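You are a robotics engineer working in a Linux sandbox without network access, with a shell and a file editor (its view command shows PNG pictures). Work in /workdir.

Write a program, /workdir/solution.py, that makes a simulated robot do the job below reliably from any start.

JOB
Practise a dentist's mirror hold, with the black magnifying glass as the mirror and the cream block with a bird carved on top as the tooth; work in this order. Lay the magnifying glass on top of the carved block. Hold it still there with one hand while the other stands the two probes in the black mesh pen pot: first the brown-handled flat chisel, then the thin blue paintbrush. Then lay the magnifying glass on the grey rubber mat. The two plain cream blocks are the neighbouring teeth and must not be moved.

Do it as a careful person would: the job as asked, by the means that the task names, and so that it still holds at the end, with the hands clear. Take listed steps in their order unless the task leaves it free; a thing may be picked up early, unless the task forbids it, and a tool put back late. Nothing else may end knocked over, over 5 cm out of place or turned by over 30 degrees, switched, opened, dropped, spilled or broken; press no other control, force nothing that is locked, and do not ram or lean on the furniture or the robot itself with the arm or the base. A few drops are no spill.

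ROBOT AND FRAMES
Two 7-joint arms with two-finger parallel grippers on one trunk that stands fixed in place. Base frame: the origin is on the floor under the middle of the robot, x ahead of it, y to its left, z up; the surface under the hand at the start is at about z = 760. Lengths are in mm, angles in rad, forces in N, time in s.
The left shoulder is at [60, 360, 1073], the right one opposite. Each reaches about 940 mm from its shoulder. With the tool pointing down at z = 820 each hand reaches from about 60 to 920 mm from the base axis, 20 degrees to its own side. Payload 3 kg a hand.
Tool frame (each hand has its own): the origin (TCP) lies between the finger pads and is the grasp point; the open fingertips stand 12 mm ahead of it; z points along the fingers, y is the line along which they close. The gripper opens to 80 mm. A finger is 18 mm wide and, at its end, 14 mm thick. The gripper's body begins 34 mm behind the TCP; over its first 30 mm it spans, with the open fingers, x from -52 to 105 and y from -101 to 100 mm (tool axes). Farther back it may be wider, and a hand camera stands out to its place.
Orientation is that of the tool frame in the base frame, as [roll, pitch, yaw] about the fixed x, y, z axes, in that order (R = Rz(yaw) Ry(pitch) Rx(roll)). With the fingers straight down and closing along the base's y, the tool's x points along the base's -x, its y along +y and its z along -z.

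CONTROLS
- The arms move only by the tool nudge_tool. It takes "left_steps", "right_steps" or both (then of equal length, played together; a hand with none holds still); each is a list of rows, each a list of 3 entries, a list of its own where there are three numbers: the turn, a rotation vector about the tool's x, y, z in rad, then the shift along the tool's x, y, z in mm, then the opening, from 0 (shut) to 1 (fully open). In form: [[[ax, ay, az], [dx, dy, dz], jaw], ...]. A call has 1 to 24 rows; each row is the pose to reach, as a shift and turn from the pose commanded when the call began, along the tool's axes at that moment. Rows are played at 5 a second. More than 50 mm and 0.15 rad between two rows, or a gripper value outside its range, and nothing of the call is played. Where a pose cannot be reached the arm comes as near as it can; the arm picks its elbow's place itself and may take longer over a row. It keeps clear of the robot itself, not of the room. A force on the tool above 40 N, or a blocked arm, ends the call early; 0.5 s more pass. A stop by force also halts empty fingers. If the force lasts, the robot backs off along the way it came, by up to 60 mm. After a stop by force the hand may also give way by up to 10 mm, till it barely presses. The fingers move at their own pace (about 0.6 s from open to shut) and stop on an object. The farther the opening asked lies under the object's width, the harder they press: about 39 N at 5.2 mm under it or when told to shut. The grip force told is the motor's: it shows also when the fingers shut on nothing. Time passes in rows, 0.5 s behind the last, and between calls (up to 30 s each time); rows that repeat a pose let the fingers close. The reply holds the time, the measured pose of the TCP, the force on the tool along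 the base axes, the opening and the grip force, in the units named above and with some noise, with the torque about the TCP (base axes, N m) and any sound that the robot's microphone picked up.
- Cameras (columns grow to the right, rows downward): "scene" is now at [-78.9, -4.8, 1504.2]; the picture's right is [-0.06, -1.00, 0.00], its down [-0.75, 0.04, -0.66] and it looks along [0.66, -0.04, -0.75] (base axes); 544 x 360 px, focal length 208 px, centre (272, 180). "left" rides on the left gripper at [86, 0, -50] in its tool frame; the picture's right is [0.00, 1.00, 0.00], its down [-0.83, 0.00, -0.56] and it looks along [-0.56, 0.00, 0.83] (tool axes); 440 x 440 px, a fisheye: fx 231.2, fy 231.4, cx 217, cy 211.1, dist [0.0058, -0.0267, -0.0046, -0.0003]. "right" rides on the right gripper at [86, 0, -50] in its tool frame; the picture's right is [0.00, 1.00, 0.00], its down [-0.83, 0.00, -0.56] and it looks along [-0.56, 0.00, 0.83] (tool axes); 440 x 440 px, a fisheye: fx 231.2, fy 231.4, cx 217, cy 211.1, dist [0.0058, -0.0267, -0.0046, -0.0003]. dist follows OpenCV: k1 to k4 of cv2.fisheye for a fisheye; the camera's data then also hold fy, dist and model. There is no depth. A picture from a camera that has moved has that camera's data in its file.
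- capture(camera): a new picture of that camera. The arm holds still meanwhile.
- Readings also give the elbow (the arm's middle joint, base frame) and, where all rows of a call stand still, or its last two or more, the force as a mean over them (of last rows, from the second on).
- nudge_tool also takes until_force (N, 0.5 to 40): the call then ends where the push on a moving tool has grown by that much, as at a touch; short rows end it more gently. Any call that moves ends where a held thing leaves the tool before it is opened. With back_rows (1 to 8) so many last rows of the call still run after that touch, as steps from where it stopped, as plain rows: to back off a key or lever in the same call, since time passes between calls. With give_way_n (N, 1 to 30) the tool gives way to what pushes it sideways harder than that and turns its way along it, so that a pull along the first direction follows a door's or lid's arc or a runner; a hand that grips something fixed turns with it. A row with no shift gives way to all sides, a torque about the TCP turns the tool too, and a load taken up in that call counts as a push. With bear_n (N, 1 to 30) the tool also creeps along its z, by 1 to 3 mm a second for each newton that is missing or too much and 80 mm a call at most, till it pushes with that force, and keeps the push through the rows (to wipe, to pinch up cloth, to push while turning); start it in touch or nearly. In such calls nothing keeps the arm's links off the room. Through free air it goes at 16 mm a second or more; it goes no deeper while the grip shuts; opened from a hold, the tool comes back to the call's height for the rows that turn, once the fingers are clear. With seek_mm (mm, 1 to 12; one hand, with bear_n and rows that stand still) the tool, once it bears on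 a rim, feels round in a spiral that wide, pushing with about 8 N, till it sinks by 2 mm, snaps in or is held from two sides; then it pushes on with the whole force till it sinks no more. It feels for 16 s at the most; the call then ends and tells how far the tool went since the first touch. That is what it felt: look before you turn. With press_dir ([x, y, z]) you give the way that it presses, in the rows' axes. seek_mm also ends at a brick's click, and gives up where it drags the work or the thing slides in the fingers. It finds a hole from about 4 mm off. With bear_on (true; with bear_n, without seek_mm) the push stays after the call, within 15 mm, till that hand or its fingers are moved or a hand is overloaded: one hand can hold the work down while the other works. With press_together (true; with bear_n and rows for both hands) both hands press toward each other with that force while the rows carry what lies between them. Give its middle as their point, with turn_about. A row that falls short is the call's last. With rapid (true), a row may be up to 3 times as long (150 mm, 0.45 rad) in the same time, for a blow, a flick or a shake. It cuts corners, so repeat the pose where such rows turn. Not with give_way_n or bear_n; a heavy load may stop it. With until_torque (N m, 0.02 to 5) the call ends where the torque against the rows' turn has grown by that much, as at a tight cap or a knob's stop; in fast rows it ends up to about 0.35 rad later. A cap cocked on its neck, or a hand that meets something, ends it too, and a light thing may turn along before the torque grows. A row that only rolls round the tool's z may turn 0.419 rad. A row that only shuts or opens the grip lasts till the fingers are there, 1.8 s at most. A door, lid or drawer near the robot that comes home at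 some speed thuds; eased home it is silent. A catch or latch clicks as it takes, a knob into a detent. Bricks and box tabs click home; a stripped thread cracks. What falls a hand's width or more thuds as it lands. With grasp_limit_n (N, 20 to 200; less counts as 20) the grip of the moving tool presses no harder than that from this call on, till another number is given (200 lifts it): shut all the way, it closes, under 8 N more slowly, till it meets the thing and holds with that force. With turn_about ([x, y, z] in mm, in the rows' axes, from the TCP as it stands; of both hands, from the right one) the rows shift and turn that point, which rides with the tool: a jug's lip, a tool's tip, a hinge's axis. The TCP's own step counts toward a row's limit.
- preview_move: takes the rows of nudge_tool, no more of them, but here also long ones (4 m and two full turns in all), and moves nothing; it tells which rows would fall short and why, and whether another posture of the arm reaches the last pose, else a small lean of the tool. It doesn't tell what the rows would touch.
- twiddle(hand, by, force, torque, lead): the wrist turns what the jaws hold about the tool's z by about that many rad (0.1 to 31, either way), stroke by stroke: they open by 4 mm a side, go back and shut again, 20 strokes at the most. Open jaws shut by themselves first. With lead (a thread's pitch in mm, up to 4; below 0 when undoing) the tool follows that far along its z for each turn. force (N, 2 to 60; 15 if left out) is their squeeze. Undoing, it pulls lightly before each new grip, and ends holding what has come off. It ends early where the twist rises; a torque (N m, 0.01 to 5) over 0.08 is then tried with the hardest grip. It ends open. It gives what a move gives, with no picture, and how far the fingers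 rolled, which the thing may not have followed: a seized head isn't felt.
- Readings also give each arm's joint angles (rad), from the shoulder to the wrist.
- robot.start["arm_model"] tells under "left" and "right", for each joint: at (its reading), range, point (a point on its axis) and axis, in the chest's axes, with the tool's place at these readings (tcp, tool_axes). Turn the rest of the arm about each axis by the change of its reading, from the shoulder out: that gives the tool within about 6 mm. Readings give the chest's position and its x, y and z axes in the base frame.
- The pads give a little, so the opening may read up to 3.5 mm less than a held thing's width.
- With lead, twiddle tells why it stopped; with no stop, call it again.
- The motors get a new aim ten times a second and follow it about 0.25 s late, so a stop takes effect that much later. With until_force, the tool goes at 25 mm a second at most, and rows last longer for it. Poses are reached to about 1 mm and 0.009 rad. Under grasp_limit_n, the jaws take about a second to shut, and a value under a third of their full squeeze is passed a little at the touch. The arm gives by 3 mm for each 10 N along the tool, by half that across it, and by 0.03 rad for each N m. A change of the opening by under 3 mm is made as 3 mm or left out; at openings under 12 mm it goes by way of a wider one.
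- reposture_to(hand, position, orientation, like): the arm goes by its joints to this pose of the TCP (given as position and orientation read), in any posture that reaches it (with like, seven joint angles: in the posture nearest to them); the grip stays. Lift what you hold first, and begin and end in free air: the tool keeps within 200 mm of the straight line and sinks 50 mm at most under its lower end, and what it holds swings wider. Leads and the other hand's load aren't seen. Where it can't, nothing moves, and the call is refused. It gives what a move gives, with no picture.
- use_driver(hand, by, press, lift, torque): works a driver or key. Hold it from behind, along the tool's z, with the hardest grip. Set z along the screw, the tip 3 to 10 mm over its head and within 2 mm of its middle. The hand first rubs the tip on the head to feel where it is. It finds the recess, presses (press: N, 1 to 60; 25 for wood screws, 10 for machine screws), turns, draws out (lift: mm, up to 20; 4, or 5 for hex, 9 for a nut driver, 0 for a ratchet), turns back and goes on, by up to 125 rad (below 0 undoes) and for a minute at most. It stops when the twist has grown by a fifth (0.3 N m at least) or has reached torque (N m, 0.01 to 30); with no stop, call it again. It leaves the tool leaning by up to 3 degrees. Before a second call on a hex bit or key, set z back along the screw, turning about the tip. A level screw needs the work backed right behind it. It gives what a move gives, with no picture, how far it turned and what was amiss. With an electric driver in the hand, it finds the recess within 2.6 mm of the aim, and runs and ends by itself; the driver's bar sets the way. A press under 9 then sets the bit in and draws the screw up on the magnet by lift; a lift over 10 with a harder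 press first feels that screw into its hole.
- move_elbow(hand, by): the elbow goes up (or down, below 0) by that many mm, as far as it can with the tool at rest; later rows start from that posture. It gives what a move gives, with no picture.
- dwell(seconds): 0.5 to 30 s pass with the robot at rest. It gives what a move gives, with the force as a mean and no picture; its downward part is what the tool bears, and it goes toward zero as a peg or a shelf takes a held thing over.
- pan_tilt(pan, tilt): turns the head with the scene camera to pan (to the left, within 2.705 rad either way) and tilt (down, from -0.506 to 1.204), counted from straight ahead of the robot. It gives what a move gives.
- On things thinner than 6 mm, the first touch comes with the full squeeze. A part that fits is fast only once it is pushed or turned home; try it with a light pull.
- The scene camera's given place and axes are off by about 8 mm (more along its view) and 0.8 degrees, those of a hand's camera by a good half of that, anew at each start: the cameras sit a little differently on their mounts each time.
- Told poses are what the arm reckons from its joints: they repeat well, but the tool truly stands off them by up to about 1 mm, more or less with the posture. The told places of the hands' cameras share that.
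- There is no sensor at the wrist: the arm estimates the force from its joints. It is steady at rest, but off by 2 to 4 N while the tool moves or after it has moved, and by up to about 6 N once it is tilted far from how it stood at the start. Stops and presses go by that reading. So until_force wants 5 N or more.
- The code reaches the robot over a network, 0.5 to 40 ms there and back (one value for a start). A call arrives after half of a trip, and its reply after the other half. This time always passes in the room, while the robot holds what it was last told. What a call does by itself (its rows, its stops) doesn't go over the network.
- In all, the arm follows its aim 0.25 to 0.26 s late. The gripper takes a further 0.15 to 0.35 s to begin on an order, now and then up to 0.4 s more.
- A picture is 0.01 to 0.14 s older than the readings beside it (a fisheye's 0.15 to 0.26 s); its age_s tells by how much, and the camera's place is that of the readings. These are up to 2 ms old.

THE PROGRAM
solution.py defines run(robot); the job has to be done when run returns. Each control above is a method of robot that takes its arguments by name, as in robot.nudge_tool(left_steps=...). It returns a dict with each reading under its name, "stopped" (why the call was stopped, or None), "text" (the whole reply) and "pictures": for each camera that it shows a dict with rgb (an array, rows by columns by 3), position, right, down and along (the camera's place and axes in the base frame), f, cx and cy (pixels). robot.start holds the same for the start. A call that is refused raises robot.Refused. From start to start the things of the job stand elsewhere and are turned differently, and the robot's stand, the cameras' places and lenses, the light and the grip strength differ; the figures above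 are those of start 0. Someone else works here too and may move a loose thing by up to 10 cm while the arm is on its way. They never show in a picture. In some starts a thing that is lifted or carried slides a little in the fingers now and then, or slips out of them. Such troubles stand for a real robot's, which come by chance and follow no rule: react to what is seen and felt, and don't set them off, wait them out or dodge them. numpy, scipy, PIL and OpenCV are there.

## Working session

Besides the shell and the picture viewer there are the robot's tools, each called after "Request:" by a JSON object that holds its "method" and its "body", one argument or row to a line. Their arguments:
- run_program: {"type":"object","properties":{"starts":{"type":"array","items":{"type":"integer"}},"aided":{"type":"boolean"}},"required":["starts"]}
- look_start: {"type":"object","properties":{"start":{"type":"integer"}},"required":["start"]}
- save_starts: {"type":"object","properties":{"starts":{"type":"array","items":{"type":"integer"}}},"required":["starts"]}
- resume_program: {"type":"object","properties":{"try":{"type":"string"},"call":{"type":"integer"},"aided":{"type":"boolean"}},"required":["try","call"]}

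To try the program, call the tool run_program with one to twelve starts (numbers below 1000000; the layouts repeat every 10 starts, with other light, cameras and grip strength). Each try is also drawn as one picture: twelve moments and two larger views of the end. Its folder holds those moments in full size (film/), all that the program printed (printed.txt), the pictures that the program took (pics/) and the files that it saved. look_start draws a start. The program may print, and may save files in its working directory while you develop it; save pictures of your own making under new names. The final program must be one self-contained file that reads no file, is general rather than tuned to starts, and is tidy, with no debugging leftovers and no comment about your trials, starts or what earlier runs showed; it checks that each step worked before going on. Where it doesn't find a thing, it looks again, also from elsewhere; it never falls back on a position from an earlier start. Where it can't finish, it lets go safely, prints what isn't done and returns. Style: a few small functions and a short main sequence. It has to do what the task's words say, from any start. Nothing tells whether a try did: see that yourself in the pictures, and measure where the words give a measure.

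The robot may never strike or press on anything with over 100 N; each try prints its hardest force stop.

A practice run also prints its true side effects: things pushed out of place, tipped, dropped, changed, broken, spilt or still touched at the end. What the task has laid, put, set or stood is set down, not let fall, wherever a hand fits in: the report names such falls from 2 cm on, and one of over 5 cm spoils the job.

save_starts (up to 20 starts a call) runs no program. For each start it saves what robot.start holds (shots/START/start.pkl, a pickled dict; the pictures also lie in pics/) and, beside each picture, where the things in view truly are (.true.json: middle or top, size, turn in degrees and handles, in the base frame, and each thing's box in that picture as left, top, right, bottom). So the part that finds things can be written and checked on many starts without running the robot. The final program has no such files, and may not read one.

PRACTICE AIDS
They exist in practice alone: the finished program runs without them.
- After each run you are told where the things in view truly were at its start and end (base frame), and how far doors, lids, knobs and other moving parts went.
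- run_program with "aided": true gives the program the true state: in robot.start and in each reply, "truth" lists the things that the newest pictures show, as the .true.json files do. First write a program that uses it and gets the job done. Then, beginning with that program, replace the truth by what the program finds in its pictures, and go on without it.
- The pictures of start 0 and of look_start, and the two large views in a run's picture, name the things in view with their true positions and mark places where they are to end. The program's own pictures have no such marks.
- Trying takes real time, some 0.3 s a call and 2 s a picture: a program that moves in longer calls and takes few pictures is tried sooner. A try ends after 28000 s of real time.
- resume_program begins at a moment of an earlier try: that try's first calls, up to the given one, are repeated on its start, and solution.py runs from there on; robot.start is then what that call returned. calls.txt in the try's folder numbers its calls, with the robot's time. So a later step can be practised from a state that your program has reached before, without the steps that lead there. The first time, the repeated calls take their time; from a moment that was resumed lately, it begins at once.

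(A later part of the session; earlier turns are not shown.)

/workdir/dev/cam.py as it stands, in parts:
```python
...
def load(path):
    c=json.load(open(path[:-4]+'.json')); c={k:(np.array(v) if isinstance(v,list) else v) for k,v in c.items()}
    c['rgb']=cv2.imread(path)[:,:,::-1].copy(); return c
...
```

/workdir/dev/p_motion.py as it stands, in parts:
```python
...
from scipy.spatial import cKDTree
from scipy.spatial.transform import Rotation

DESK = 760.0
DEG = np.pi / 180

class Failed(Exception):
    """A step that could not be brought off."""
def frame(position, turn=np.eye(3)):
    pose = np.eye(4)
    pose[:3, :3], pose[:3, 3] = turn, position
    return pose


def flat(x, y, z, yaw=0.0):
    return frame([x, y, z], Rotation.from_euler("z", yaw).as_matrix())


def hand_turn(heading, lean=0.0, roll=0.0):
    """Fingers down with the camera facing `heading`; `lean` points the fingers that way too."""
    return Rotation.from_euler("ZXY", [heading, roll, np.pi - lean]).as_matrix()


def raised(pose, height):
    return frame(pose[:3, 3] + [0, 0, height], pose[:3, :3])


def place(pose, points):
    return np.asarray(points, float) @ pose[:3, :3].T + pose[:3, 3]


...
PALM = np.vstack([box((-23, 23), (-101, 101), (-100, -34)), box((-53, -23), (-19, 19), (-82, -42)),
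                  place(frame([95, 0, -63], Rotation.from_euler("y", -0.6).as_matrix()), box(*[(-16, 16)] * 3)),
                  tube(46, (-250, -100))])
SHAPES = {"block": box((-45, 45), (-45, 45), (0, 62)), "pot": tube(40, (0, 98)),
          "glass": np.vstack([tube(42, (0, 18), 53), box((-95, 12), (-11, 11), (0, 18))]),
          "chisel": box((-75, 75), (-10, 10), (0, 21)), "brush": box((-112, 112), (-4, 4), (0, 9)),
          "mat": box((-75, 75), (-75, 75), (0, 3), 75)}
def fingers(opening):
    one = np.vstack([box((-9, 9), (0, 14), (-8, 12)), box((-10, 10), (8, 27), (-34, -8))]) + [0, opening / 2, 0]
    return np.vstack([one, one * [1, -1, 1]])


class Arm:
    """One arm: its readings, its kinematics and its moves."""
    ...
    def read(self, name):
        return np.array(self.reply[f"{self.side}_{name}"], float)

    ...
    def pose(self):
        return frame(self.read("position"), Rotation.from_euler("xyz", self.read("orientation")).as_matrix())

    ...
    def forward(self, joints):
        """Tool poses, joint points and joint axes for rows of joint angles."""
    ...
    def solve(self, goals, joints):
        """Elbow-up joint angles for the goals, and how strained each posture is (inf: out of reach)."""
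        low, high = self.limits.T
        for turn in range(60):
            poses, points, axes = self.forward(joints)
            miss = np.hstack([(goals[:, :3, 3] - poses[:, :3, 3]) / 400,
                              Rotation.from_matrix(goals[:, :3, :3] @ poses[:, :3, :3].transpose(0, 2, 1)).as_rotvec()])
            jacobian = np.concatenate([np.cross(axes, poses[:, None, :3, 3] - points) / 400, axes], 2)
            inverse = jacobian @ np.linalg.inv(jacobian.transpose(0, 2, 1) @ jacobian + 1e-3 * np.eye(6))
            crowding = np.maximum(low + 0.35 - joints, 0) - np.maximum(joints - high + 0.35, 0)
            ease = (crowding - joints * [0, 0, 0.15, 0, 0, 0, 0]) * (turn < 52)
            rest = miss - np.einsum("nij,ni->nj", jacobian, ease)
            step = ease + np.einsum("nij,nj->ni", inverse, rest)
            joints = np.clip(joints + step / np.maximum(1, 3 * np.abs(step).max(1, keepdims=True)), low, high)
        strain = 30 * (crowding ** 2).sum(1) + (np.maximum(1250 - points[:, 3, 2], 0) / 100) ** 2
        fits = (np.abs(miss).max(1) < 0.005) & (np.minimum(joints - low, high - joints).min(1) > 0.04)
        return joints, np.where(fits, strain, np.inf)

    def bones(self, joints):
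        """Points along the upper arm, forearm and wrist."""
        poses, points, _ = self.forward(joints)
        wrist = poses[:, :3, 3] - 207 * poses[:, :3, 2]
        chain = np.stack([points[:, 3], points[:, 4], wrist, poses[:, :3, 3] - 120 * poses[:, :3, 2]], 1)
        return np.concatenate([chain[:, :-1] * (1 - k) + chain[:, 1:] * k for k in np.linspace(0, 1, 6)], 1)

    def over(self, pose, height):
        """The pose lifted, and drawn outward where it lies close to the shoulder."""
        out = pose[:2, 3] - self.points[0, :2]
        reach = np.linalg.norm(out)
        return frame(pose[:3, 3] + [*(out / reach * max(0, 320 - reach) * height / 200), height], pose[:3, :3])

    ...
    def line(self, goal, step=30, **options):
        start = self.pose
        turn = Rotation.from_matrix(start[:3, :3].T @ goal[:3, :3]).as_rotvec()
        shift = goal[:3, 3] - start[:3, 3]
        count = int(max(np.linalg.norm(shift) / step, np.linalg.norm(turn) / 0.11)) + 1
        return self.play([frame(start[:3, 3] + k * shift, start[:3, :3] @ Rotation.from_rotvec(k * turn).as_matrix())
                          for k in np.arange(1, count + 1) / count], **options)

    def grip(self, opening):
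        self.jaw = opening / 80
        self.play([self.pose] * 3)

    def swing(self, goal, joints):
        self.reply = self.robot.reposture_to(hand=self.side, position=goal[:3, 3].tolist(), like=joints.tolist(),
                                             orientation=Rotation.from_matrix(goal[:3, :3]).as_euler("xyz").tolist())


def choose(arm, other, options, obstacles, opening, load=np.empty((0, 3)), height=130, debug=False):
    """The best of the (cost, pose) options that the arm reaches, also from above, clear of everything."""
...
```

```bash
cd /workdir; cat > dev/p_aided.py <<'E'

import pickle
KEY={'magnifying glass':'glass','carved bird block':'tooth','flat chisel':'chisel','pen pot':'pot','art brush':'brush','rubber carving mat':'mat','plain basswood block':'block'}
SHAPES['tooth']=SHAPES['block']
LOG=[]
GRASPS = {"glass": ((-58, -48, -68), 1, 50, (15, 5, 25, -5, -15), 9),
          "chisel": ((-54, -48), 1, 50, (25, 33, 15, 5), 10.5),
          "brush": ((48, 33, 18), -1, 36, (20, 30, 10, 0, -10), 4.5)}

class Job:
    def __init__(s, robot):
        s.robot=robot; s.L=Arm(robot,'left'); s.R=Arm(robot,'right'); s.things={}; s.extra={}
        s.note(robot.start)
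    def note(s, r):
        n=0
        for t in r['truth']:
            k=KEY.get(t['name'])
            if k:
                if k=='block':
                    k='block%d'%(t['centre'][1]>-20)
                s.things[k]=flat(*t['centre'][:2],t['foot_top_z'][0],t['yaw']*DEG); s.extra[k]=t
    def snap(s, cam, tag):
        r=s.robot.capture(camera=cam); s.note(r)
        LOG.append(dict(tag=tag,cam=cam,pic=r['pictures'][cam],truth=r['truth'],left=s.L.pose,right=s.R.pose,lw=s.L.width,rw=s.R.width))
        return r
    def obstacles(s,*skip):
        return np.vstack([place(T,SHAPES[n.rstrip('01')]) for n,T in s.things.items() if n not in skip])
    def inhand(s,arm,name,tag):
        r=s.snap(arm.side,tag+' '+name); t=s.extra[name]
        print(f"   {tag} {name} t={arm.reply['time']} w={arm.width} in tool {place(np.linalg.inv(arm.pose),t['centre']).round(1)} centre {t['centre']} yaw {t['yaw']} tilt {t['tilt']} z {t['foot_top_z']} F {arm.read('ft_force')} q {arm.read('joint angles').round(2)}")
    def chk(s,arm,tag):
        extra=[l for l in arm.reply['text'].split('\n') if not l.startswith(('time','left_','right_','chest','head','left joints','right joints'))]
        if arm.reply['stopped'] or extra: print('   !!',tag,arm.reply['stopped'],extra)
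    def transit(s,arm,goal,q):
        t0=arm.reply['time']
        arm.swing(goal,q); s.chk(arm,'swing')
        print('   swing took',round(arm.reply['time']-t0,1),'dq',np.abs(arm.read('joint angles')-q).max().round(2),'miss',(arm.pose[:3,3]-goal[:3,3]).round(1))
    def pick(s,arm,other,name):
        along,toward,opening,leans,mid=GRASPS[name]
        for attempt in range(4):
            T=s.things[name]; yaw=np.arctan2(T[1,0],T[0,0]); opts=[];desc=[]
            for a,side,lean,skew in product(along,(1,-1),leans,(0,-12,12,-24,24)):
                turn=hand_turn(yaw+skew*DEG+(0 if side*toward>0 else np.pi),side*lean*DEG)
                p=place(T,[a,0,0]); p[2]=DESK+1-(fingers(opening)@turn.T)[:,2].min()
                opts.append((abs(a-along[0])/15+abs(lean-leans[0])/12+(skew/16)**2+(side<0)*(3 if name=='glass' else 0),frame(p,turn))); desc.append((a,side,lean,skew))
            k,q=choose(arm,other,opts,s.obstacles(name),opening,debug=True); G=opts[k][1]; print(' pick',name,desc[k])
            if arm.jaw<1: arm.grip(80)
            s.transit(arm,arm.over(G,130),q)
            s.snap(arm.side,'hover '+name)
            if np.abs(s.things[name]-T)[:3,3].max()>3: print('   MOVED',name,s.things[name][:3,3]-T[:3,3]); continue
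            arm.jaw=opening/80
            arm.line(raised(G,35)); s.chk(arm,'low')
            s.snap(arm.side,'low '+name)
            if np.abs(s.things[name]-T)[:3,3].max()>3: print('   MOVED late',name,s.things[name][:3,3]-T[:3,3]); arm.line(arm.over(G,130)); continue
            arm.line(raised(G,-4),step=4,until_force=6); s.chk(arm,'touch')
            print('   touch at',(arm.pose[:3,3]-G[:3,3]).round(1),arm.read('ft_force'))
            arm.line(raised(arm.pose,1.2)); print('   backed',(arm.pose[:3,3]-G[:3,3]).round(1),arm.read('ft_force'))
            arm.grip(0); s.chk(arm,'grip')
            a,side,lean,skew=desc[k]
            held=np.linalg.inv(arm.pose)@T@flat(a,0,0,skew*DEG)@flat(-a,0,0)
            s.inhand(arm,name,'gripped'); print('   expect',place(held,[0,0,mid]).round(1), arm.read('grasp_force'))
            arm.line(raised(G,35)); s.chk(arm,'lift'); arm.line(arm.over(G,130)); s.chk(arm,'lift2')
            s.inhand(arm,name,'lifted')
            if arm.width>2: return held,desc[k]
        raise Failed('pick')
    def lay(s,held,target,z,headings,shift):
        arm,other=s.R,s.L
        for attempt in range(3):
            T=s.things[target]
            opts=[(c,flat(*T[:2,3],z,h)@flat(shift,0,0)@np.linalg.inv(held)) for c,h in headings(T)]
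            k,q=choose(arm,other,opts,s.obstacles('glass',target),50,height=80,debug=True); G=opts[k][1]
            s.transit(arm,arm.over(G,80),q); s.inhand(arm,'glass','over '+target)
            if np.abs(s.things[target]-T)[:3,3].max()>3: print('   MOVED',target,s.things[target][:3,3]-T[:3,3]); continue
            break
        arm.line(raised(G,15)); s.chk(arm,'low')
        arm.line(raised(G,-4),step=3,until_force=5); s.chk(arm,'touch'); print('   touch at',(arm.pose[:3,3]-G[:3,3]).round(1),arm.read('ft_force'))
        s.inhand(arm,'glass','touched '+target)
        arm.line(raised(arm.pose,1.0))
        arm.grip(50); s.chk(arm,'open'); arm.reply=s.robot.dwell(seconds=1); s.inhand(arm,'glass','released '+target)
    def stand(s,name):
        arm,other=s.L,s.R
        along,toward,opening,leans,mid=GRASPS[name]
        held,(a,side,lean,skew)=s.pick(arm,other,name)
        half=75 if name=='chisel' else 112
        foot=place(held,[toward*half,0,mid])
        arm.line(raised(arm.pose,60))
        for attempt in range(3):
            T=s.things['pot']; opts=[];desc=[]
            obst=s.obstacles(name,'chisel')
            spots=[(0,0)]
            if name=='brush':
                t=s.extra['chisel']; C=frame(t['centre'],Rotation.from_euler('ZY',[t['yaw']*DEG,t['tilt']*DEG]).as_matrix())
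                print('   chisel',t)
                obst=np.vstack([obst,place(C,SHAPES['chisel']-[0,0,10])])
                spots=[(22*np.cos(b),22*np.sin(b)) for b in np.arange(8)*np.pi/4]
            for h,lam,spot in product(range(0,360,20),(8,0),spots):
                turn=hand_turn(h*DEG,side*(lean-90+lam)*DEG)
                axis=-toward*turn@held[:3,0]
                opts.append(((lam==0)*.5,frame(T[:3,3]+[*spot,50]-47*axis-turn@foot,turn))); desc.append((h,lam,spot,axis))
            k,q=choose(arm,other,opts,obst,opening,load=place(held,SHAPES[name]) if name=='chisel' else place(held,[[x,0,mid] for x in range(-112,113,5)]),height=150,debug=True); G=opts[k][1]; print(' stand',name,desc[k]); axis=desc[k][3]
            up=lambda d: frame(G[:3,3]+d*axis,G[:3,:3])
            s.transit(arm,arm.over(G,170),q); s.inhand(arm,name,'over pot')
            if np.abs(s.things['pot']-T)[:3,3].max()>3: print('   MOVED pot',s.things['pot'][:3,3]-T[:3,3]); continue
            break
        arm.line(up(115)); s.chk(arm,'rim'); s.inhand(arm,name,'at rim'); s.snap('scene','at rim '+name)
        if np.abs(s.things['pot']-T)[:3,3].max()>3: print('   MOVED pot late',s.things['pot'][:3,3]-T[:3,3])
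        arm.line(up(-8),step=5.5,until_force=5); s.chk(arm,'touch'); print('   touch at',(arm.pose[:3,3]-G[:3,3]).round(1),arm.read('ft_force'))
        s.inhand(arm,name,'floor')
        arm.grip(opening); s.chk(arm,'open'); s.inhand(arm,name,'released')
        arm.line(arm.pose@frame([0,0,-60])); s.chk(arm,'back'); arm.line(raised(arm.pose,120)); s.chk(arm,'up'); s.inhand(arm,name,'left'); s.snap('scene','stood '+name)

def run(robot):
    j=Job(robot)
    try:
        for arm in (j.L,j.R):
            arm.line(frame([400,arm.sign*250,1120],hand_turn(0)),step=45)
        j.snap('left','survey'); j.snap('right','survey')
        j.L.line(frame([470,330,1080],hand_turn(0)),step=45)
        j.R.reply=robot.pan_tilt(pan=0.0,tilt=0.95); j.snap('scene','survey')
        held,_=j.pick(j.R,j.L,'glass')
        j.lay(held,'tooth',822,lambda T:[(abs(h-90)/30,h*DEG) for h in range(30,151,15)],-25)
        j.R.grip(0); j.R.line(raised(j.R.pose,-0.7)); j.inhand(j.R,'glass','holding')
        j.stand('chisel'); j.inhand(j.R,'glass','holding')
        j.stand('brush'); j.inhand(j.R,'glass','holding')
        j.R.line(raised(j.R.pose,70))
        j.lay(held,'mat',763,lambda T:[(0,np.arctan2(T[1,0],T[0,0])+np.pi/4+k*np.pi/2) for k in range(4)],-4)
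        j.R.line(raised(j.R.pose,150)); j.snap('right','end'); j.snap('scene','end')
    except (Failed,robot.Refused) as e:
        print('FAILED',repr(e))
    finally:
        pickle.dump(LOG,open('log.pkl','wb'))
E
cat dev/p_motion.py dev/p_aided.py > solution.py
```

```text
(no output)
```

Request:
{"method": "run_program", "body": {
  "starts": [1],
  "aided": true
}}

```text
start 1: the program ran to its end; ended at 25 s after 19 calls; force stops 0; side effects: magnifier is still touched; picture: runs/003_start1/film.png
truly, at the start (base frame, mm): magnifying glass middle [353.0, -448.0, 769.0], turned -32.0 degrees; carved bird block middle [516.0, -146.0, 791.0], turned -6.0 degrees; flat chisel middle [559.0, 71.0, 771.0], turned -25.0 degrees; pen pot middle [393.0, 207.0, 809.0], turned 57.0 degrees; art brush middle [292.0, -51.0, 765.0], turned 60.0 degrees; rubber carving mat middle [565.0, -314.0, 761.0], turned 81.0 degrees; plain basswood block middle [730.0, 50.0, 791.0], turned -90.0 degrees; plain basswood block middle [698.0, -139.0, 791.0], turned -16.0 degrees; amplifier power switch middle [679.0, -439.0, 823.0], turned to -22.0 degrees (shut -22.0, open 22.0); source knob middle [682.0, -489.0, 822.0], turned to 0.0 degrees (shut 0.0, open 70.0); volume knob middle [685.0, -545.0, 822.0], turned to 0.0 degrees (shut 0.0, open 270.0); eraser middle [730.0, -330.0, 766.0], turned -70.0 degrees; amplifier middle [700.0, -500.0, 787.0], turned -90.0 degrees; speaker plug middle [727.0, -552.0, 826.0], turned -90.0 degrees
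truly, at the end (base frame, mm): magnifying glass middle [396.0, -458.0, 897.0], turned -33.0 degrees; carved bird block middle [516.0, -146.0, 791.0], turned -6.0 degrees; flat chisel middle [559.0, 71.0, 771.0], turned -25.0 degrees; pen pot middle [393.0, 207.0, 809.0], turned 57.0 degrees; art brush middle [292.0, -51.0, 765.0], turned 60.0 degrees; rubber carving mat middle [565.0, -314.0, 761.0], turned 81.0 degrees; plain basswood block middle [730.0, 50.0, 791.0], turned -90.0 degrees; plain basswood block middle [698.0, -139.0, 791.0], turned -16.0 degrees; sanding block middle [565.0, 385.0, 775.0], turned -10.0 degrees; amplifier power switch middle [679.0, -439.0, 823.0], turned to -22.0 degrees (shut -22.0, open 22.0); source knob middle [682.0, -489.0, 822.0], turned to 0.0 degrees (shut 0.0, open 70.0); volume knob middle [685.0, -545.0, 822.0], turned to 0.0 degrees (shut 0.0, open 270.0); amplifier middle [700.0, -500.0, 787.0], turned -90.0 degrees; wide gouge middle [540.0, 555.0, 776.0], turned -88.0 degrees; narrow gouge middle [582.0, 555.0, 776.0], turned -92.0 degrees; tool tray middle [585.0, 555.0, 771.0], turned -90.0 degrees
truly, parts that move: amplifier power switch turns from -22 (shut) to 22 (open) degrees: -22 at the start, -22 to -22 on the way, -22 at the end; source knob turns from 0 (shut) to 70 (open) degrees: 0 at the start, 0 to 0 on the way, 0 at the end; volume knob turns from 0 (shut) to 270 (open) degrees: 0 at the start, 0 to 0 on the way, 0 at the end; control key slides from 0 (shut) to 3 (open) mm: -0 at the start, -0 to -0 on the way, -0 at the end; function key slides from 0 (shut) to 3 (open) mm: -0 at the start, -0 to -0 on the way, -0 at the end; shift key slides from 0 (shut) to 3 (open) mm: -0 at the start, -0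 to -0 on the way, -0 at the end; alt key slides from 0 (shut) to 3 (open) mm: -0 at the start, -0 to -0 on the way, -0 at the end; top desk drawer unit drawer slides from 0 (shut) to 455 (open) mm: 0 at the start, 0 to 0 on the way, 0 at the end
  choose: total 3.99 gap 29 strain 1.00 1.34 room 201 q [ 1.    0.37 -0.81  2.83  2.62  0.16 -1.82] dq 0.66
 pick glass (-58, 1, 15, 0)
   swing took 4.5 dq 0.11 miss [-0.5 -0.6  0.3]
   !! low None ['right hand out of reach, approached as far as the arm can: row 3 (row 3: joint 4 at its end (1 is at the shoulder); short by 16.0 mm and 0.0 rad)']
   !! touch stopped in row 20 (right hand): the force on the tool changed by as much as was asked; the commanded pose now lies on the row's line, as far along as the tool got ["stopped in row 20 (right hand): the force on the tool changed by as much as was asked; the commanded pose now lies on the row's line, as far along as the tool got"]
   touch at [ 0.6 -0.1 -0.5] [ 0.  -1.1  2. ]
   backed [0.7 0.1 0.4] [ 0.2 -0.4  1.6]
   gripped glass t=21.8 w=24.5 in tool [-53.9  -0.5  20.9] centre [353.0, -448.0, 769.0] yaw -32.0 tilt 0 z [760.0, 778.0] F [ 0.  -0.2  1.7] q [-1.77 -0.54  2.15  2.91  2.35  0.31 -1.32]
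   expect [-53.9  -0.5  20.9] 29.5
   lifted glass t=24.5 w=24.5 in tool [-53.8  -0.9  22.1] centre [396.0, -459.0, 897.0] yaw -33.0 tilt 1 z [887.0, 908.0] F [-0.1  0.   0.1] q [-0.32 -0.11  0.24  2.66  2.88 -0.37 -2.43]
  choose: total 0.82 gap 30 strain 0.00 0.00 room 287 q [ 0.23  0.23  0.04  2.49  0.62  0.42 -1.87] dq 0.21
FAILED Refused('it found no way there; nothing moved')
```

```bash
cd /workdir; cat > t7.py <<'E'
import sys,pickle,json,time; sys.path.insert(0,'dev')
from p_motion import *
class R: pass
r=R(); r.start=pickle.load(open('shots/1/start.pkl','rb'))
A=Arm(r,'right')
a=np.array([-0.32,-0.11,0.24,2.66,2.88,-0.37,-2.43]); b=np.array([ 0.23,0.23,0.04,2.49,0.62,0.42,-1.87])
T=A.forward(b[None])[0]; b=A.solve(np.array([raised(T[0],80)]),b[None])[0][0]
Q=a+np.linspace(0,1,11)[:,None]*(b-a)
for q,T in zip(Q,A.forward(Q)[0]): print(q.round(2),T[:3,3].round(),T[:3,2].round(2))
E
python3 t7.py
```

```text
[-0.32 -0.11  0.24  2.66  2.88 -0.37 -2.43] [ 349. -429.  905.] [ 0.22 -0.14 -0.97]
[-0.26 -0.1   0.22  2.64  2.64 -0.27 -2.36] [ 387. -447.  910.] [ 0.33 -0.17 -0.93]
[-0.21 -0.08  0.19  2.63  2.39 -0.18 -2.29] [ 429. -452.  918.] [ 0.44 -0.14 -0.89]
[-0.15 -0.07  0.17  2.61  2.15 -0.08 -2.21] [ 471. -443.  927.] [ 0.53 -0.07 -0.85]
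[-0.1  -0.06  0.14  2.6   1.91  0.02 -2.14] [ 508. -420.  936.] [ 0.57  0.04 -0.82]
[-0.04 -0.04  0.12  2.58  1.67  0.12 -2.07] [ 535. -387.  942.] [ 0.56  0.15 -0.81]
[ 0.01 -0.03  0.1   2.57  1.42  0.21 -2.  ] [ 552. -348.  945.] [ 0.51  0.26 -0.82]
[ 0.07 -0.02  0.07  2.55  1.18  0.31 -1.92] [ 556. -309.  944.] [ 0.41  0.34 -0.85]
[ 0.13 -0.01  0.05  2.54  0.94  0.41 -1.85] [ 550. -273.  938.] [ 0.28  0.37 -0.89]
[ 0.18  0.01  0.02  2.52  0.7   0.5  -1.78] [ 535. -246.  929.] [ 0.14  0.34 -0.93]
[ 0.24  0.02 -0.    2.5   0.45  0.6  -1.71] [ 516. -230.  919.] [ 0.    0.26 -0.97]
```

```bash
cd /workdir; python3 - <<'E'
s=open('dev/p_motion.py').read()
a=s.index('    def over(self')
s=s[:a]+'''    def over(self, pose, load):
        """The pose lifted to the travel level, and drawn outward where it lies close to the shoulder."""
        out = pose[:2, 3] - self.points[0, :2]
        reach = np.linalg.norm(out)
        return frame(pose[:3, 3] + [*(out / reach * max(0, 320 - reach) * 0.7), TRAVEL - lowest(pose, load)], pose[:3, :3])

    def route(self, joints, load):
        """Poses that lead to a posture the way the joints would, never under the travel level."""
        start = self.solve(self.pose[None], self.read("joint angles")[None])[0][0]
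        poses = self.forward(np.linspace(start, joints, 12))[0]
        return [raised(pose, max(0, TRAVEL - lowest(pose, load))) for pose in poses]

    def rows(self, poses):
        steps = [np.linalg.inv(self.pose) @ pose for pose in poses]
        return {f"{self.side}_steps": [[Rotation.from_matrix(step[:3, :3]).as_rotvec().tolist(),
                                        step[:3, 3].tolist(), self.jaw] for step in steps]}

    def can(self, poses):
        text = self.robot.preview_move(**self.rows(poses))["text"]
        if "short" in text: print("   preview:", text[:250])
        return "short" not in text

    def move(self, *poses, pace=36, **options):
        """Moves through the poses at `pace` mm a row; False where the move was stopped."""
        poses = np.array([self.pose, *poses])
        turns = Rotation.from_matrix(poses[:, :3, :3])
        legs = np.maximum(np.linalg.norm(np.diff(poses[:, :3, 3], axis=0), axis=1) / pace,
                          (turns[:-1].inv() * turns[1:]).magnitude() / 0.12)
        marks = np.cumsum([0, *(legs + 1e-3)])
        times = np.linspace(0, marks[-1], int(marks[-1]) + 2)[1:]
        path = [frame([np.interp(t, marks, axis) for axis in poses[:, :3, 3].T], turn)
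                for t, turn in zip(times, Slerp(marks, turns)(times).as_matrix())]
        for first in range(0, len(path), 24):
            self.reply = self.robot.nudge_tool(**self.rows(path[first:first + 24]), **options)
            if self.reply["stopped"] or "out of reach" in self.reply["text"]:
                return False
        return True

    def grip(self, opening):
        self.jaw = opening / 80
        self.reply = self.robot.nudge_tool(**self.rows([self.pose] * 2))


def lowest(pose, load):
    return place(pose, np.vstack([PALM, fingers(50), load]))[:, 2].min()


def choose(arm, other, options, obstacles, opening, load=np.empty((0, 3)), debug=False):
    """The best of the (cost, pose) options that the arm reaches from above, clear of everything, and the way there."""
    poses = np.array([pose for _, pose in options])
    tree = cKDTree(np.vstack([obstacles, place(other.pose, PALM)]))
    hand = np.vstack([PALM, fingers(opening), load])
    gaps = np.array([min(tree.query(place(pose, hand), distance_upper_bound=30)[0].min(),
                         place(pose, PALM)[:, 2].min() - DESK + 8, 30) for pose in poses])
    costs = np.array([cost for cost, _ in options]) + np.where(gaps < 7, np.inf, ((30 - gaps) / 8) ** 2)
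    seeds = np.array([[0, 0.3, 0, 2.5, twist, bend, roll] for twist, bend in ((0, 0.9), (2.4, 0), (-2.4, 0))
                      for roll in (-2.8, -0.8, 1.2)])
    seeds[:, 0] = -arm.sign * np.arctan2(*(poses[0, :2, 3] - arm.points[0, :2])[::-1])
    index = np.repeat(np.argsort(costs)[:150], len(seeds))
    joints, strain = arm.solve(poses[index], np.tile(seeds, (len(index) // len(seeds), 1)))
    hovers = np.array([arm.over(pose, load) for pose in poses])
    above, strain_above = arm.solve(hovers[index], joints)
    fixed = cKDTree(np.vstack([other.bones(other.read("joint angles")[None])[0],
                               [[*arm.points[0, :2], z] for z in range(760, 1100, 40)]]))
    room = fixed.query(np.concatenate([arm.bones(joints), arm.bones(above)], 1))[0].min(1)
    total = (costs[index] + strain + strain_above + (np.maximum(200 - room, 0) / 30) ** 2
             + 0.15 * np.abs(above - arm.read("joint angles")).sum(1) + np.abs(above - joints).max(1) ** 2)
    for _ in range(12):
        k = np.argmin(total)
        if not np.isfinite(total[k]):
            break
        route = arm.route(above[k], load) + [hovers[index[k]]]
        if debug:
            print(f"  choose: total {total[k]:.2f} gap {gaps[index[k]]:.0f} strain {strain[k]:.2f} {strain_above[k]:.2f} room {room[k]:.0f} q {joints[k].round(2)} dq {np.abs(above - joints)[k].max():.2f}")
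        if arm.can(route + [raised(poses[index[k]], 35), poses[index[k]]]):
            return index[k], route
        total[(index == index[k]) & (np.abs(above - above[k]).max(1) < 0.5)] = np.inf
    raise Failed("no clear pose is within reach")
'''
s=s.replace("import Rotation","import Rotation, Slerp").replace("DEG = np","TRAVEL = DESK + 155\nDEG = np")
s=s.replace("+ (np.maximum(1250 - points[:, 3, 2], 0) / 100) ** 2","+ (np.maximum(1250 - points[:, 3, 2], 0) / 100) ** 2 + 4 * np.maximum(np.abs(joints[:, 4]) - 1.5, 0)")
open('dev/p_motion.py','w').write(s)

s=open('dev/p_aided.py').read()
s=s.replace('''    def transit(s,arm,goal,q):
        t0=arm.reply['time']
        arm.swing(goal,q); s.chk(arm,'swing')
        print('   swing took',round(arm.reply['time']-t0,1),'dq',np.abs(arm.read('joint angles')-q).max().round(2),'miss',(arm.pose[:3,3]-goal[:3,3]).round(1))
''','''    def transit(s,arm,q):
        t0=arm.reply['time']
        arm.move(*q); s.chk(arm,'transit')
        print('   transit took',round(arm.reply['time']-t0,1),'q',arm.read('joint angles').round(2),'miss',(arm.pose[:3,3]-q[-1][:3,3]).round(1))
''')
import re
s=re.sub(r"s.transit\(arm,arm.over\(G,\d+\),q\)","s.transit(arm,q)",s)
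s=s.replace("arm.line(arm.over(G,130))","arm.line(q[-1])").replace(".line(",".move(").replace("step=","pace=")
s=s.replace(",50,height=80,debug",",50,load=place(held,SHAPES['glass']+[0,0,0]),debug").replace(",height=150","")
s=s.replace("        arm.move(raised(arm.pose,60))\n","")
s=s.replace("if arm.reply['stopped'] or extra: print('   !!',tag,arm.reply['stopped'],extra)","if extra: print('   !!',tag,str(extra)[:170] if tag!='touch' else str(extra)[:75])")
s=s.replace('(15, 5, 25, -5, -15)','(10, 0, 20, -10, -20, -28)')
open('dev/p_aided.py','w').write(s)
E
cat dev/p_motion.py dev/p_aided.py > solution.py
```

```text
(no output)
```

Request:
{"method": "run_program", "body": {
  "starts": [0],
  "aided": true
}}

```text
start 0: the program ran to its end; ended at 48 s after 62 calls; force stops 0; side effects: chisel is still touched; magnifier is still touched; picture: runs/004_start0/film.png
truly, at the start (base frame, mm): magnifying glass middle [379.0, -279.0, 769.0], turned 96.0 degrees; carved bird block middle [433.0, -74.0, 791.0], turned -70.0 degrees; flat chisel middle [509.0, 71.0, 771.0], turned -25.0 degrees; pen pot middle [419.0, 201.0, 809.0], turned -170.0 degrees; art brush middle [210.0, 317.0, 765.0], turned -97.0 degrees; rubber carving mat middle [530.0, -285.0, 761.0], turned -87.0 degrees; plain basswood block middle [680.0, 50.0, 791.0], turned -90.0 degrees; plain basswood block middle [592.0, -141.0, 791.0], turned -21.0 degrees; sanding block middle [515.0, 385.0, 775.0], turned -10.0 degrees; control key middle [715.0, 362.0, 776.0], slid to -0.0 (shut 0.0, open 3.0); function key middle [727.0, 342.0, 776.0], slid to -0.0 (shut 0.0, open 3.0); alt key middle [740.0, 322.0, 776.0], slid to -0.0 (shut 0.0, open 3.0); shift key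 middle [736.0, 364.0, 778.0], slid to -0.0 (shut 0.0, open 3.0); letter z key middle [752.0, 338.0, 778.0], slid to -0.0 (shut 0.0, open 3.0); letter x key middle [763.0, 322.0, 778.0], slid to -0.0 (shut 0.0, open 3.0); caps lock key middle [749.0, 378.0, 779.0], slid to -0.0 (shut 0.0, open 3.0)
truly, at the end (base frame, mm): magnifying glass middle [433.0, -99.0, 829.0], turned 90.0 degrees; carved bird block middle [433.0, -74.0, 791.0], turned -70.0 degrees; flat chisel middle [497.0, 53.0, 924.0], turned -50.0 degrees; pen pot middle [419.0, 201.0, 809.0], turned -170.0 degrees; art brush middle [210.0, 317.0, 765.0], turned -97.0 degrees; rubber carving mat middle [530.0, -285.0, 761.0], turned -87.0 degrees; plain basswood block middle [680.0, 50.0, 791.0], turned -90.0 degrees; plain basswood block middle [592.0, -141.0, 791.0], turned -21.0 degrees; wood chip middle [590.0, 70.0, 761.0], turned -90.0 degrees; wood chip middle [580.0, 26.0, 761.0], turned -91.0 degrees; wood chip middle [598.0, 52.0, 761.0], turned -90.0 degrees; wood chip middle [597.0, 43.0, 761.0], turned -90.0 degrees; sanding block middle [515.0, 385.0, 775.0], turned -10.0 degrees; space bar middle [779.0, 262.0, 776.0], slid to -0.0 (shut 0.0, open 3.0); wood chip middle [816.0, 79.0, 760.0], turned -90.0 degrees; alt key middle [740.0, 322.0, 776.0], slid to -0.0 (shut 0.0, open 3.0)
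truly, parts that move: control key slides from 0 (shut) to 3 (open) mm: -0 at the start, -0 to -0 on the way, -0 at the end; function key slides from 0 (shut) to 3 (open) mm: -0 at the start, -0 to -0 on the way, -0 at the end; alt key slides from 0 (shut) to 3 (open) mm: -0 at the start, -0 to -0 on the way, -0 at the end; shift key slides from 0 (shut) to 3 (open) mm: -0 at the start, -0 to -0 on the way, -0 at the end; letter z key slides from 0 (shut) to 3 (open) mm: -0 at the start, -0 to -0 on the way, -0 at the end; letter x key slides from 0 (shut) to 3 (open) mm: -0 at the start, -0 to -0 on the way, -0 at the end; caps lock key slides from 0 (shut) to 3 (open) mm: -0 at the start, -0 to -0 on the way, -0 at the end; source knob turns from 0 (shut) to 70 (open) degrees: 0 at the start, 0 to 0 on the way, 0 at the end
ain 0.00 0.00 room 321 q [ 0.28  0.65 -0.02  1.85  0.28  1.97 -2.98] dq 0.27
   preview: left hand would fall short: row 7, 8, 9, 10, 14, 15 (row 7: joint 2, 7 at its end (1 is at the shoulder); short by 17.0 mm and 2.915 rad; another posture of the arm reaches the last pose)
  choose: total 6.65 gap 13 strain 0.00 0.00 room 321 q [ 0.41  0.68 -0.01  1.79  0.05  2.02 -3.12] dq 0.28
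   preview: left hand would fall short: row 7, 8, 9, 10, 11 (row 7: joint 2, 7 at its end (1 is at the shoulder); short by 16.0 mm and 2.723 rad; another posture of the arm reaches the last pose)
  choose: total 6.75 gap 13 strain 0.00 0.00 room 285 q [ 0.5   0.67  0.03  1.81 -0.2   2.   -3.25] dq 0.27
   preview: left hand would fall short: row 3, 4, 7, 8, 9, 10, 11, 12, 13, 14, 15 (row 3: the arm would meet the other arm; short by 57.0 mm and 0.419 rad; another posture of the arm reaches the last pose)
  choose: total 7.30 gap 13 strain 0.05 0.64 room 225 q [ 0.54  0.62  0.11  1.92 -0.45  1.92 -3.34] dq 0.27
   preview: left hand would fall short: row 3, 4, 7, 8, 9, 10, 11, 12, 13, 14, 15 (row 3: the arm would meet the other arm; short by 52.0 mm and 0.436 rad; another posture of the arm reaches the last pose)
  choose: total 7.61 gap 13 strain 0.66 0.69 room 226 q [-0.04  0.18  0.    2.72  1.65  1.32 -2.9 ] dq 0.54
   preview: left hand would fall short: row 10, 11, 12, 13, 14, 15 (row 10: joint 2, 7 at its end (1 is at the shoulder); short by 14.0 mm and 2.583 rad; another posture of the arm reaches the last pose)
  choose: total 9.22 gap 9 strain 0.00 0.00 room 272 q [-0.12  0.38  0.    2.5   1.27  1.56 -2.88] dq 0.45
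   preview: left hand would fall short: row 10, 11, 12, 13, 14, 15 (row 10: joint 2, 7 at its end (1 is at the shoulder); short by 12.0 mm and 2.164 rad; another posture of the arm reaches the last pose)
  choose: total 9.72 gap 8 strain 0.00 0.00 room 306 q [-0.08  0.49  0.01  2.28  0.98  1.69 -2.83] dq 0.37
   preview: left hand would fall short: row 9, 10, 11, 12, 13, 14, 15 (row 9: joint 2, 7 at its end (1 is at the shoulder); short by 13.0 mm and 2.286 rad; another posture of the arm reaches the last pose)
  choose: total 9.77 gap 8 strain 0.00 0.00 room 321 q [ 0.11  0.69  0.02  1.87  0.52  1.99 -2.86] dq 0.29
   preview: left hand would fall short: row 8, 9, 10, 11, 14, 15 (row 8: joint 2, 7 at its end (1 is at the shoulder); short by 13.0 mm and 2.164 rad; another posture of the arm reaches the last pose)
FAILED Failed('no clear pose is within reach')
```

```bash
cd /workdir; cut -c1-260 runs/004_start0/printed.txt | head -40
```

```text
  choose: total 3.15 gap 30 strain 0.41 1.61 room 203 q [ 0.2   0.22 -0.    2.8   1.06  0.2  -2.53] dq 0.75
 pick glass (-58, 1, 10, 0)
   transit took 4.4 q [ 0.45 -0.47 -0.51  2.92 -0.08  0.66 -1.63] miss [-0.2  0.5  0.3]
   !! touch ["stopped in row 10 (right hand): the force on the tool changed by as much 
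   touch at [-0.1  0.2 -0.7] [-0.5  1.3  1. ]
   backed [-0.1  0.5  0.4] [-0.2  1.3 -0.1]
   gripped glass t=15.3 w=24.4 in tool [-55.9  -1.2  15.5] centre [379.0, -279.0, 769.0] yaw 96.0 tilt 0 z [760.0, 778.0] F [-0.5  1.5  0.6] q [ 0.81  0.28 -0.57  2.78  1.27  0.33 -2.67]
   expect [-55.9  -1.2  15.5] 39.0
   lifted glass t=18.5 w=24.4 in tool [-55.6  -0.7  15.3] centre [381.0, -280.0, 923.0] yaw 95.0 tilt 1 z [913.0, 933.0] F [ 0.5  1.  -0.6] q [ 0.5  -0.48 -0.57  2.92 -0.12  0.66 -1.6 ]
  choose: total 0.37 gap 30 strain 0.00 0.00 room 258 q [ 0.52  0.13  0.01  2.67  0.54  0.29 -1.56] dq 0.28
   transit took 2.6 q [ 0.83 -0.16 -0.37  2.69  0.19  0.54 -1.27] miss [-0.5 -1.   0.7]
   over tooth glass t=21.1 w=24.4 in tool [-55.9  -0.7  15.4] centre [432.0, -100.0, 925.0] yaw 90.0 tilt 0 z [915.0, 934.0] F [-0.4  1.1 -1. ] q [ 0.83 -0.16 -0.37  2.69  0.19  0.54 -1.27]
   touch at [ 0.1 -0.1 -2.5] [0.2 0.8 1.9]
   touched tooth glass t=24.2 w=24.4 in tool [-56.   -1.1  15.2] centre [433.0, -99.0, 829.0] yaw 90.0 tilt 1 z [819.0, 840.0] F [0.2 0.8 1.9] q [ 0.86  0.15 -0.3   2.66  0.68  0.31 -1.66]
   released tooth glass t=27.9 w=50.3 in tool [-56.3  -0.9  14.1] centre [433.0, -99.0, 829.0] yaw 90.0 tilt 1 z [819.0, 840.0] F [0.2 0.8 0.1] q [ 0.86  0.16 -0.31  2.66  0.66  0.31 -1.65]
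   holding glass t=30.2 w=24.4 in tool [-55.9  -0.8  14.1] centre [433.0, -99.0, 829.0] yaw 90.0 tilt 1 z [819.0, 840.0] F [0.3 1.1 0.1] q [ 0.86  0.16 -0.31  2.66  0.66  0.31 -1.65]
  choose: total 8.28 gap 11 strain 0.00 0.00 room 270 q [ 0.54  0.45  0.06  2.55  0.07 -0.12 -3.27] dq 0.47
   preview: left hand would fall short: row 11, 12, 13, 14 (row 11: joint 7 at its end (1 is at the shoulder); short by 2.0 mm and 0.384 rad; another posture of the arm reaches the last pose)
  choose: total 8.87 gap 16 strain 0.00 0.71 room 280 q [ 0.37  0.44  0.16  2.46 -0.24  0.17 -3.25] dq 0.43
   preview: left hand would fall short: row 10, 11, 12 (row 10: joint 2, 7 at its end (1 is at the shoulder); short by 3.0 mm and 0.524 rad; another posture of the arm reaches the last pose)
  choose: total 8.92 gap 10 strain 0.00 0.00 room 267 q [ 0.54  0.45  0.06  2.57  0.06 -0.13 -3.27] dq 0.48
   preview: left hand would fall short: row 11, 12, 13, 14 (row 11: joint 7 at its end (1 is at the shoulder); short by 2.0 mm and 0.384 rad; another posture of the arm reaches the last pose)
  choose: total 9.80 gap 9 strain 0.00 0.00 room 280 q [ 0.55  0.43  0.03  2.48 -0.04  0.15 -3.17] dq 0.43
   preview: left hand would fall short: row 11, 12, 13, 14, 15 (row 11: joint 7 at its end (1 is at the shoulder); short by 2.0 mm and 0.419 rad; another posture of the arm reaches the last pose)
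  choose: total 10.25 gap 13 strain 0.00 0.70 room 282 q [ 0.42  0.43  0.13  2.48 -0.16  0.15 -3.31] dq 0.43
   preview: left hand would fall short: row 10, 11, 12 (row 10: joint 2, 7 at its end (1 is at the shoulder); short by 3.0 mm and 0.524 rad; another posture of the arm reaches the last pose)
  choose: total 14.65 gap 16 strain 2.47 2.95 room 266 q [ 1.54  0.68 -0.81  2.35  1.21  0.5   2.01] dq 0.82
 pick chisel (-48, -1, 5, -24)
   transit took 35.0 q [-1.05 -1.39  1.47  2.37  1.45  1.47  2.  ] miss [-0.5  0.  -0.2]
   !! touch ["stopped in row 10 (left hand): the force on the tool changed by as much a
   touch at [ 0.2 -0.1 -0.6] [ 2.  -0.5  1.3]
   backed [ 0.1 -0.4  0.3] [ 2.1 -0.8  0.4]
   gripped chisel t=44.9 w=20.4 in tool [49.4  0.4  7.3] centre [498.0, 53.0, 771.0] yaw -50.0 tilt 1 z [760.0, 782.0] F [ 1.9 -0.8  0.3] q [-1.14 -1.4   1.85  2.33  1.72  1.22  1.94]
   expect [47.2 -0.2  7.6] 38.5
   lifted chisel t=47.0 w=20.4 in tool [49.4  0.9  7.3] centre [497.0, 53.0, 925.0] yaw -50.0 tilt 1 z [914.0, 936.0] F [ 0.7 -0.8 -0.5] q [-1.04 -1.3   1.49  2.38  1.41  1.4   2.01]
  choose: total 6.05 gap 13 strain 0.00 0.00 room 269 q [-0.06  0.28  0.    2.55  1.29  1.42 -2.83] dq 0.44
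   preview: left hand would fall short: row 10, 11, 12, 13, 14, 15 (row 10: joint 2, 7 at its end (1 is at the shoulder); short by 13.0 mm and 2.321 rad; another posture of the arm reaches the last pose)
  choose: total 6.20 gap 13 strain 0.00 0.00 room 302 q [-0.03  0.39  0.01  2.35  0.99  1.56 -2.8 ] dq 0.37
   preview: left hand would fall short: row 9, 10, 11, 12, 13, 14, 15 (row 9: joint 2, 7 at its end (1 is at the shoulder); short by 12.0 mm and 2.443 rad; another posture of the arm reaches the last pose)
  choose: total 6.29 gap 13 strain 0.00 0.00 room 320 q [ 0.04  0.49  0.01  2.16  0.73  1.71 -2.81] dq 0.32
```

```bash
cd /workdir; python3 - <<'E'
s=open('dev/p_motion.py').read()
a=s.index('    def rows(self'); b=s.index('    def can(self')
s=s[:a]+'''    def rows(self, poses):
        rows, last = [], np.zeros(3)
        for step in np.linalg.inv(self.pose) @ np.array(poses):
            turn = Rotation.from_matrix(step[:3, :3]).as_rotvec()
            if np.linalg.norm(turn - last) > np.pi:
                turn *= 1 - 2 * np.pi / np.linalg.norm(turn)
            rows.append([turn.tolist(), step[:3, 3].tolist(), self.jaw])
            last = turn
        return {f"{self.side}_steps": rows}

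'''+s[b:]
open('dev/p_motion.py','w').write(s)
E
cat dev/p_motion.py dev/p_aided.py > solution.py
```

```text
(no output)
```

Request:
{"method": "run_program", "body": {
  "starts": [0],
  "aided": true
}}

```text
start 0: the program ran to its end; ended at 77 s after 80 calls; force stops 1, the hardest at 40 N; side effects: magnifier was dropped, not set down; magnifying glass was let fall 14 cm into its place; picture: runs/005_start0/film.png
truly, at the start (base frame, mm): magnifying glass middle [379.0, -279.0, 769.0], turned 96.0 degrees; carved bird block middle [433.0, -74.0, 791.0], turned -70.0 degrees; flat chisel middle [509.0, 71.0, 771.0], turned -25.0 degrees; pen pot middle [419.0, 201.0, 809.0], turned -170.0 degrees; art brush middle [210.0, 317.0, 765.0], turned -97.0 degrees; rubber carving mat middle [530.0, -285.0, 761.0], turned -87.0 degrees; plain basswood block middle [680.0, 50.0, 791.0], turned -90.0 degrees; plain basswood block middle [592.0, -141.0, 791.0], turned -21.0 degrees; sanding block middle [515.0, 385.0, 775.0], turned -10.0 degrees; control key middle [715.0, 362.0, 776.0], slid to -0.0 (shut 0.0, open 3.0); function key middle [727.0, 342.0, 776.0], slid to -0.0 (shut 0.0, open 3.0); alt key middle [740.0, 322.0, 776.0], slid to -0.0 (shut 0.0, open 3.0); shift key middle [736.0, 364.0, 778.0], slid to -0.0 (shut 0.0, open 3.0); letter z key middle [752.0, 338.0, 778.0], slid to -0.0 (shut 0.0, open 3.0); letter x key middle [763.0, 322.0, 778.0], slid to -0.0 (shut 0.0, open 3.0); caps lock key middle [749.0, 378.0, 779.0], slid to -0.0 (shut 0.0, open 3.0)
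truly, at the end (base frame, mm): magnifying glass middle [370.0, -205.0, 767.0], turned 134.0 degrees; carved bird block middle [434.0, -73.0, 791.0], turned -69.0 degrees; flat chisel middle [402.0, 207.0, 836.0], turned -21.0 degrees; pen pot middle [418.0, 201.0, 809.0], turned -170.0 degrees; art brush middle [210.0, 317.0, 765.0], turned -97.0 degrees; rubber carving mat middle [530.0, -285.0, 761.0], turned -87.0 degrees; plain basswood block middle [680.0, 50.0, 791.0], turned -90.0 degrees; plain basswood block middle [592.0, -141.0, 791.0], turned -21.0 degrees; eraser middle [680.0, -330.0, 766.0], turned -70.0 degrees; pencil middle [736.0, -220.0, 764.0], turned -87.0 degrees; sanding block middle [515.0, 385.0, 775.0], turned -10.0 degrees; pencil middle [765.0, -220.0, 764.0], turned -92.0 degrees; space bar middle [779.0, 262.0, 776.0], slid to -0.0 (shut 0.0, open 3.0); amplifier middle [650.0, -500.0, 787.0], turned -90.0 degrees; volume knob middle [635.0, -545.0, 822.0], turned to 0.0 degrees (shut 0.0, open 270.0); wide gouge middle [490.0, 555.0, 776.0], turned -88.0 degrees
truly, parts that move: control key slides from 0 (shut) to 3 (open) mm: -0 at the start, -0 to -0 on the way, -0 at the end; function key slides from 0 (shut) to 3 (open) mm: -0 at the start, -0 to -0 on the way, -0 at the end; alt key slides from 0 (shut) to 3 (open) mm: -0 at the start, -0 to -0 on the way, -0 at the end; shift key slides from 0 (shut) to 3 (open) mm: -0 at the start, -0 to -0 on the way, -0 at the end; letter z key slides from 0 (shut) to 3 (open) mm: -0 at the start, -0 to -0 on the way, -0 at the end; letter x key slides from 0 (shut) to 3 (open) mm: -0 at the start, -0 to -0 on the way, -0 at the end; caps lock key slides from 0 (shut) to 3 (open) mm: -0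 at the start, -0 to -0 on the way, -0 at the end; source knob turns from 0 (shut) to 70 (open) degrees: 0 at the start, 0 to 0 on the way, 0 at the end
 row 10 (left hand): th
   touch at [-0.3  0.7 -0.6] [-0.4 -1.2 -0.2]
   backed [-0.4  0.2  0.5] [-0.4 -0.4  0. ]
   !! grip ['stops so far: 1, the hardest at 40 N']
   gripped chisel t=61.6 w=20.4 in tool [49.8  0.5  7.5] centre [505.0, 61.0, 771.0] yaw -38.0 tilt 0 z [760.0, 782.0] F [-0.2 -0.6  0. ] q [ 0.62  0.43 -0.03  2.46  0.07  0.16 -3.25]
   expect [47.9  0.1  7.8] 39.1
   !! lift ['stops so far: 1, the hardest at 40 N']
   !! lift2 ['stops so far: 1, the hardest at 40 N']
   lifted chisel t=63.6 w=20.4 in tool [50.2  1.1  8.2] centre [506.0, 60.0, 924.0] yaw -38.0 tilt 0 z [913.0, 936.0] F [ 0.7 -1.6 -3.2] q [ 0.59  0.02 -0.01  2.49  0.    0.55 -3.21]
  choose: total 4.82 gap 13 strain 0.00 0.00 room 246 q [ 0.4   0.68 -0.01  1.79  0.05  2.02 -3.12] dq 0.28
 stand chisel (160, 8, (0, 0), array([-0.12933334,  0.04948205,  0.9903658 ]))
   !! transit ['stops so far: 1, the hardest at 40 N']
   transit took 3.4 q [ 0.5   0.43 -0.13  1.76  0.07  2.3  -3.15] miss [-0.   0.2 -0. ]
   over pot chisel t=67.0 w=20.4 in tool [49.9  0.9  7.2] centre [416.0, 201.0, 989.0] yaw -28.0 tilt 82 z [913.0, 1065.0] F [-3.  -2.4 -1.5] q [ 0.5   0.43 -0.13  1.76  0.07  2.3  -3.15]
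   !! rim ['stops so far: 1, the hardest at 40 N']
   at rim chisel t=68.0 w=20.4 in tool [50.3  0.8  8. ] centre [400.0, 207.0, 949.0] yaw -24.0 tilt 82 z [874.0, 1025.0] F [-3.  -2.9 -1.8] q [ 0.5   0.44 -0.12  1.86  0.07  2.19 -3.14]
   !! touch ['stops so far: 1, the hardest at 40 N', "stopped in row 23 (left hand): th
   touch at [0.2 0.7 2.7] [-3.1 -2.1 -1.9]
   floor chisel t=73.3 w=20.4 in tool [49.5  0.9  7.2] centre [416.0, 202.0, 839.0] yaw -24.0 tilt 82 z [763.0, 914.0] F [-3.1 -2.1 -1.9] q [ 0.49  0.68 -0.11  1.78  0.08  2.03 -3.16]
   !! open ['stops so far: 1, the hardest at 40 N']
   released chisel t=74.5 w=49.6 in tool [49.1  1.1 22.4] centre [402.0, 207.0, 836.0] yaw -21.0 tilt 71 z [761.0, 910.0] F [-3.  -2.2 -1.9] q [ 0.49  0.68 -0.11  1.78  0.08  2.03 -3.16]
   !! back ['stops so far: 1, the hardest at 40 N']
   !! up ['stops so far: 1, the hardest at 40 N']
   left chisel t=76.8 w=49.6 in tool [166.3   0.6 109.2] centre [402.0, 207.0, 836.0] yaw -21.0 tilt 71 z [761.0, 910.0] F [-1.3 -3.  -1.2] q [ 0.46  0.63 -0.1   1.48  0.06  2.38 -3.14]
   holding glass t=47.1 w=0.0 in tool [10.1 62.4 82.4] centre [370.0, -205.0, 767.0] yaw 134.0 tilt 178 z [755.0, 779.0] F [ 1.1 -0.2  0.8] q [ 0.49  0.25  0.12  2.43 -0.57  0.85 -0.5 ]
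FAILED Failed('no clear pose is within reach')
```

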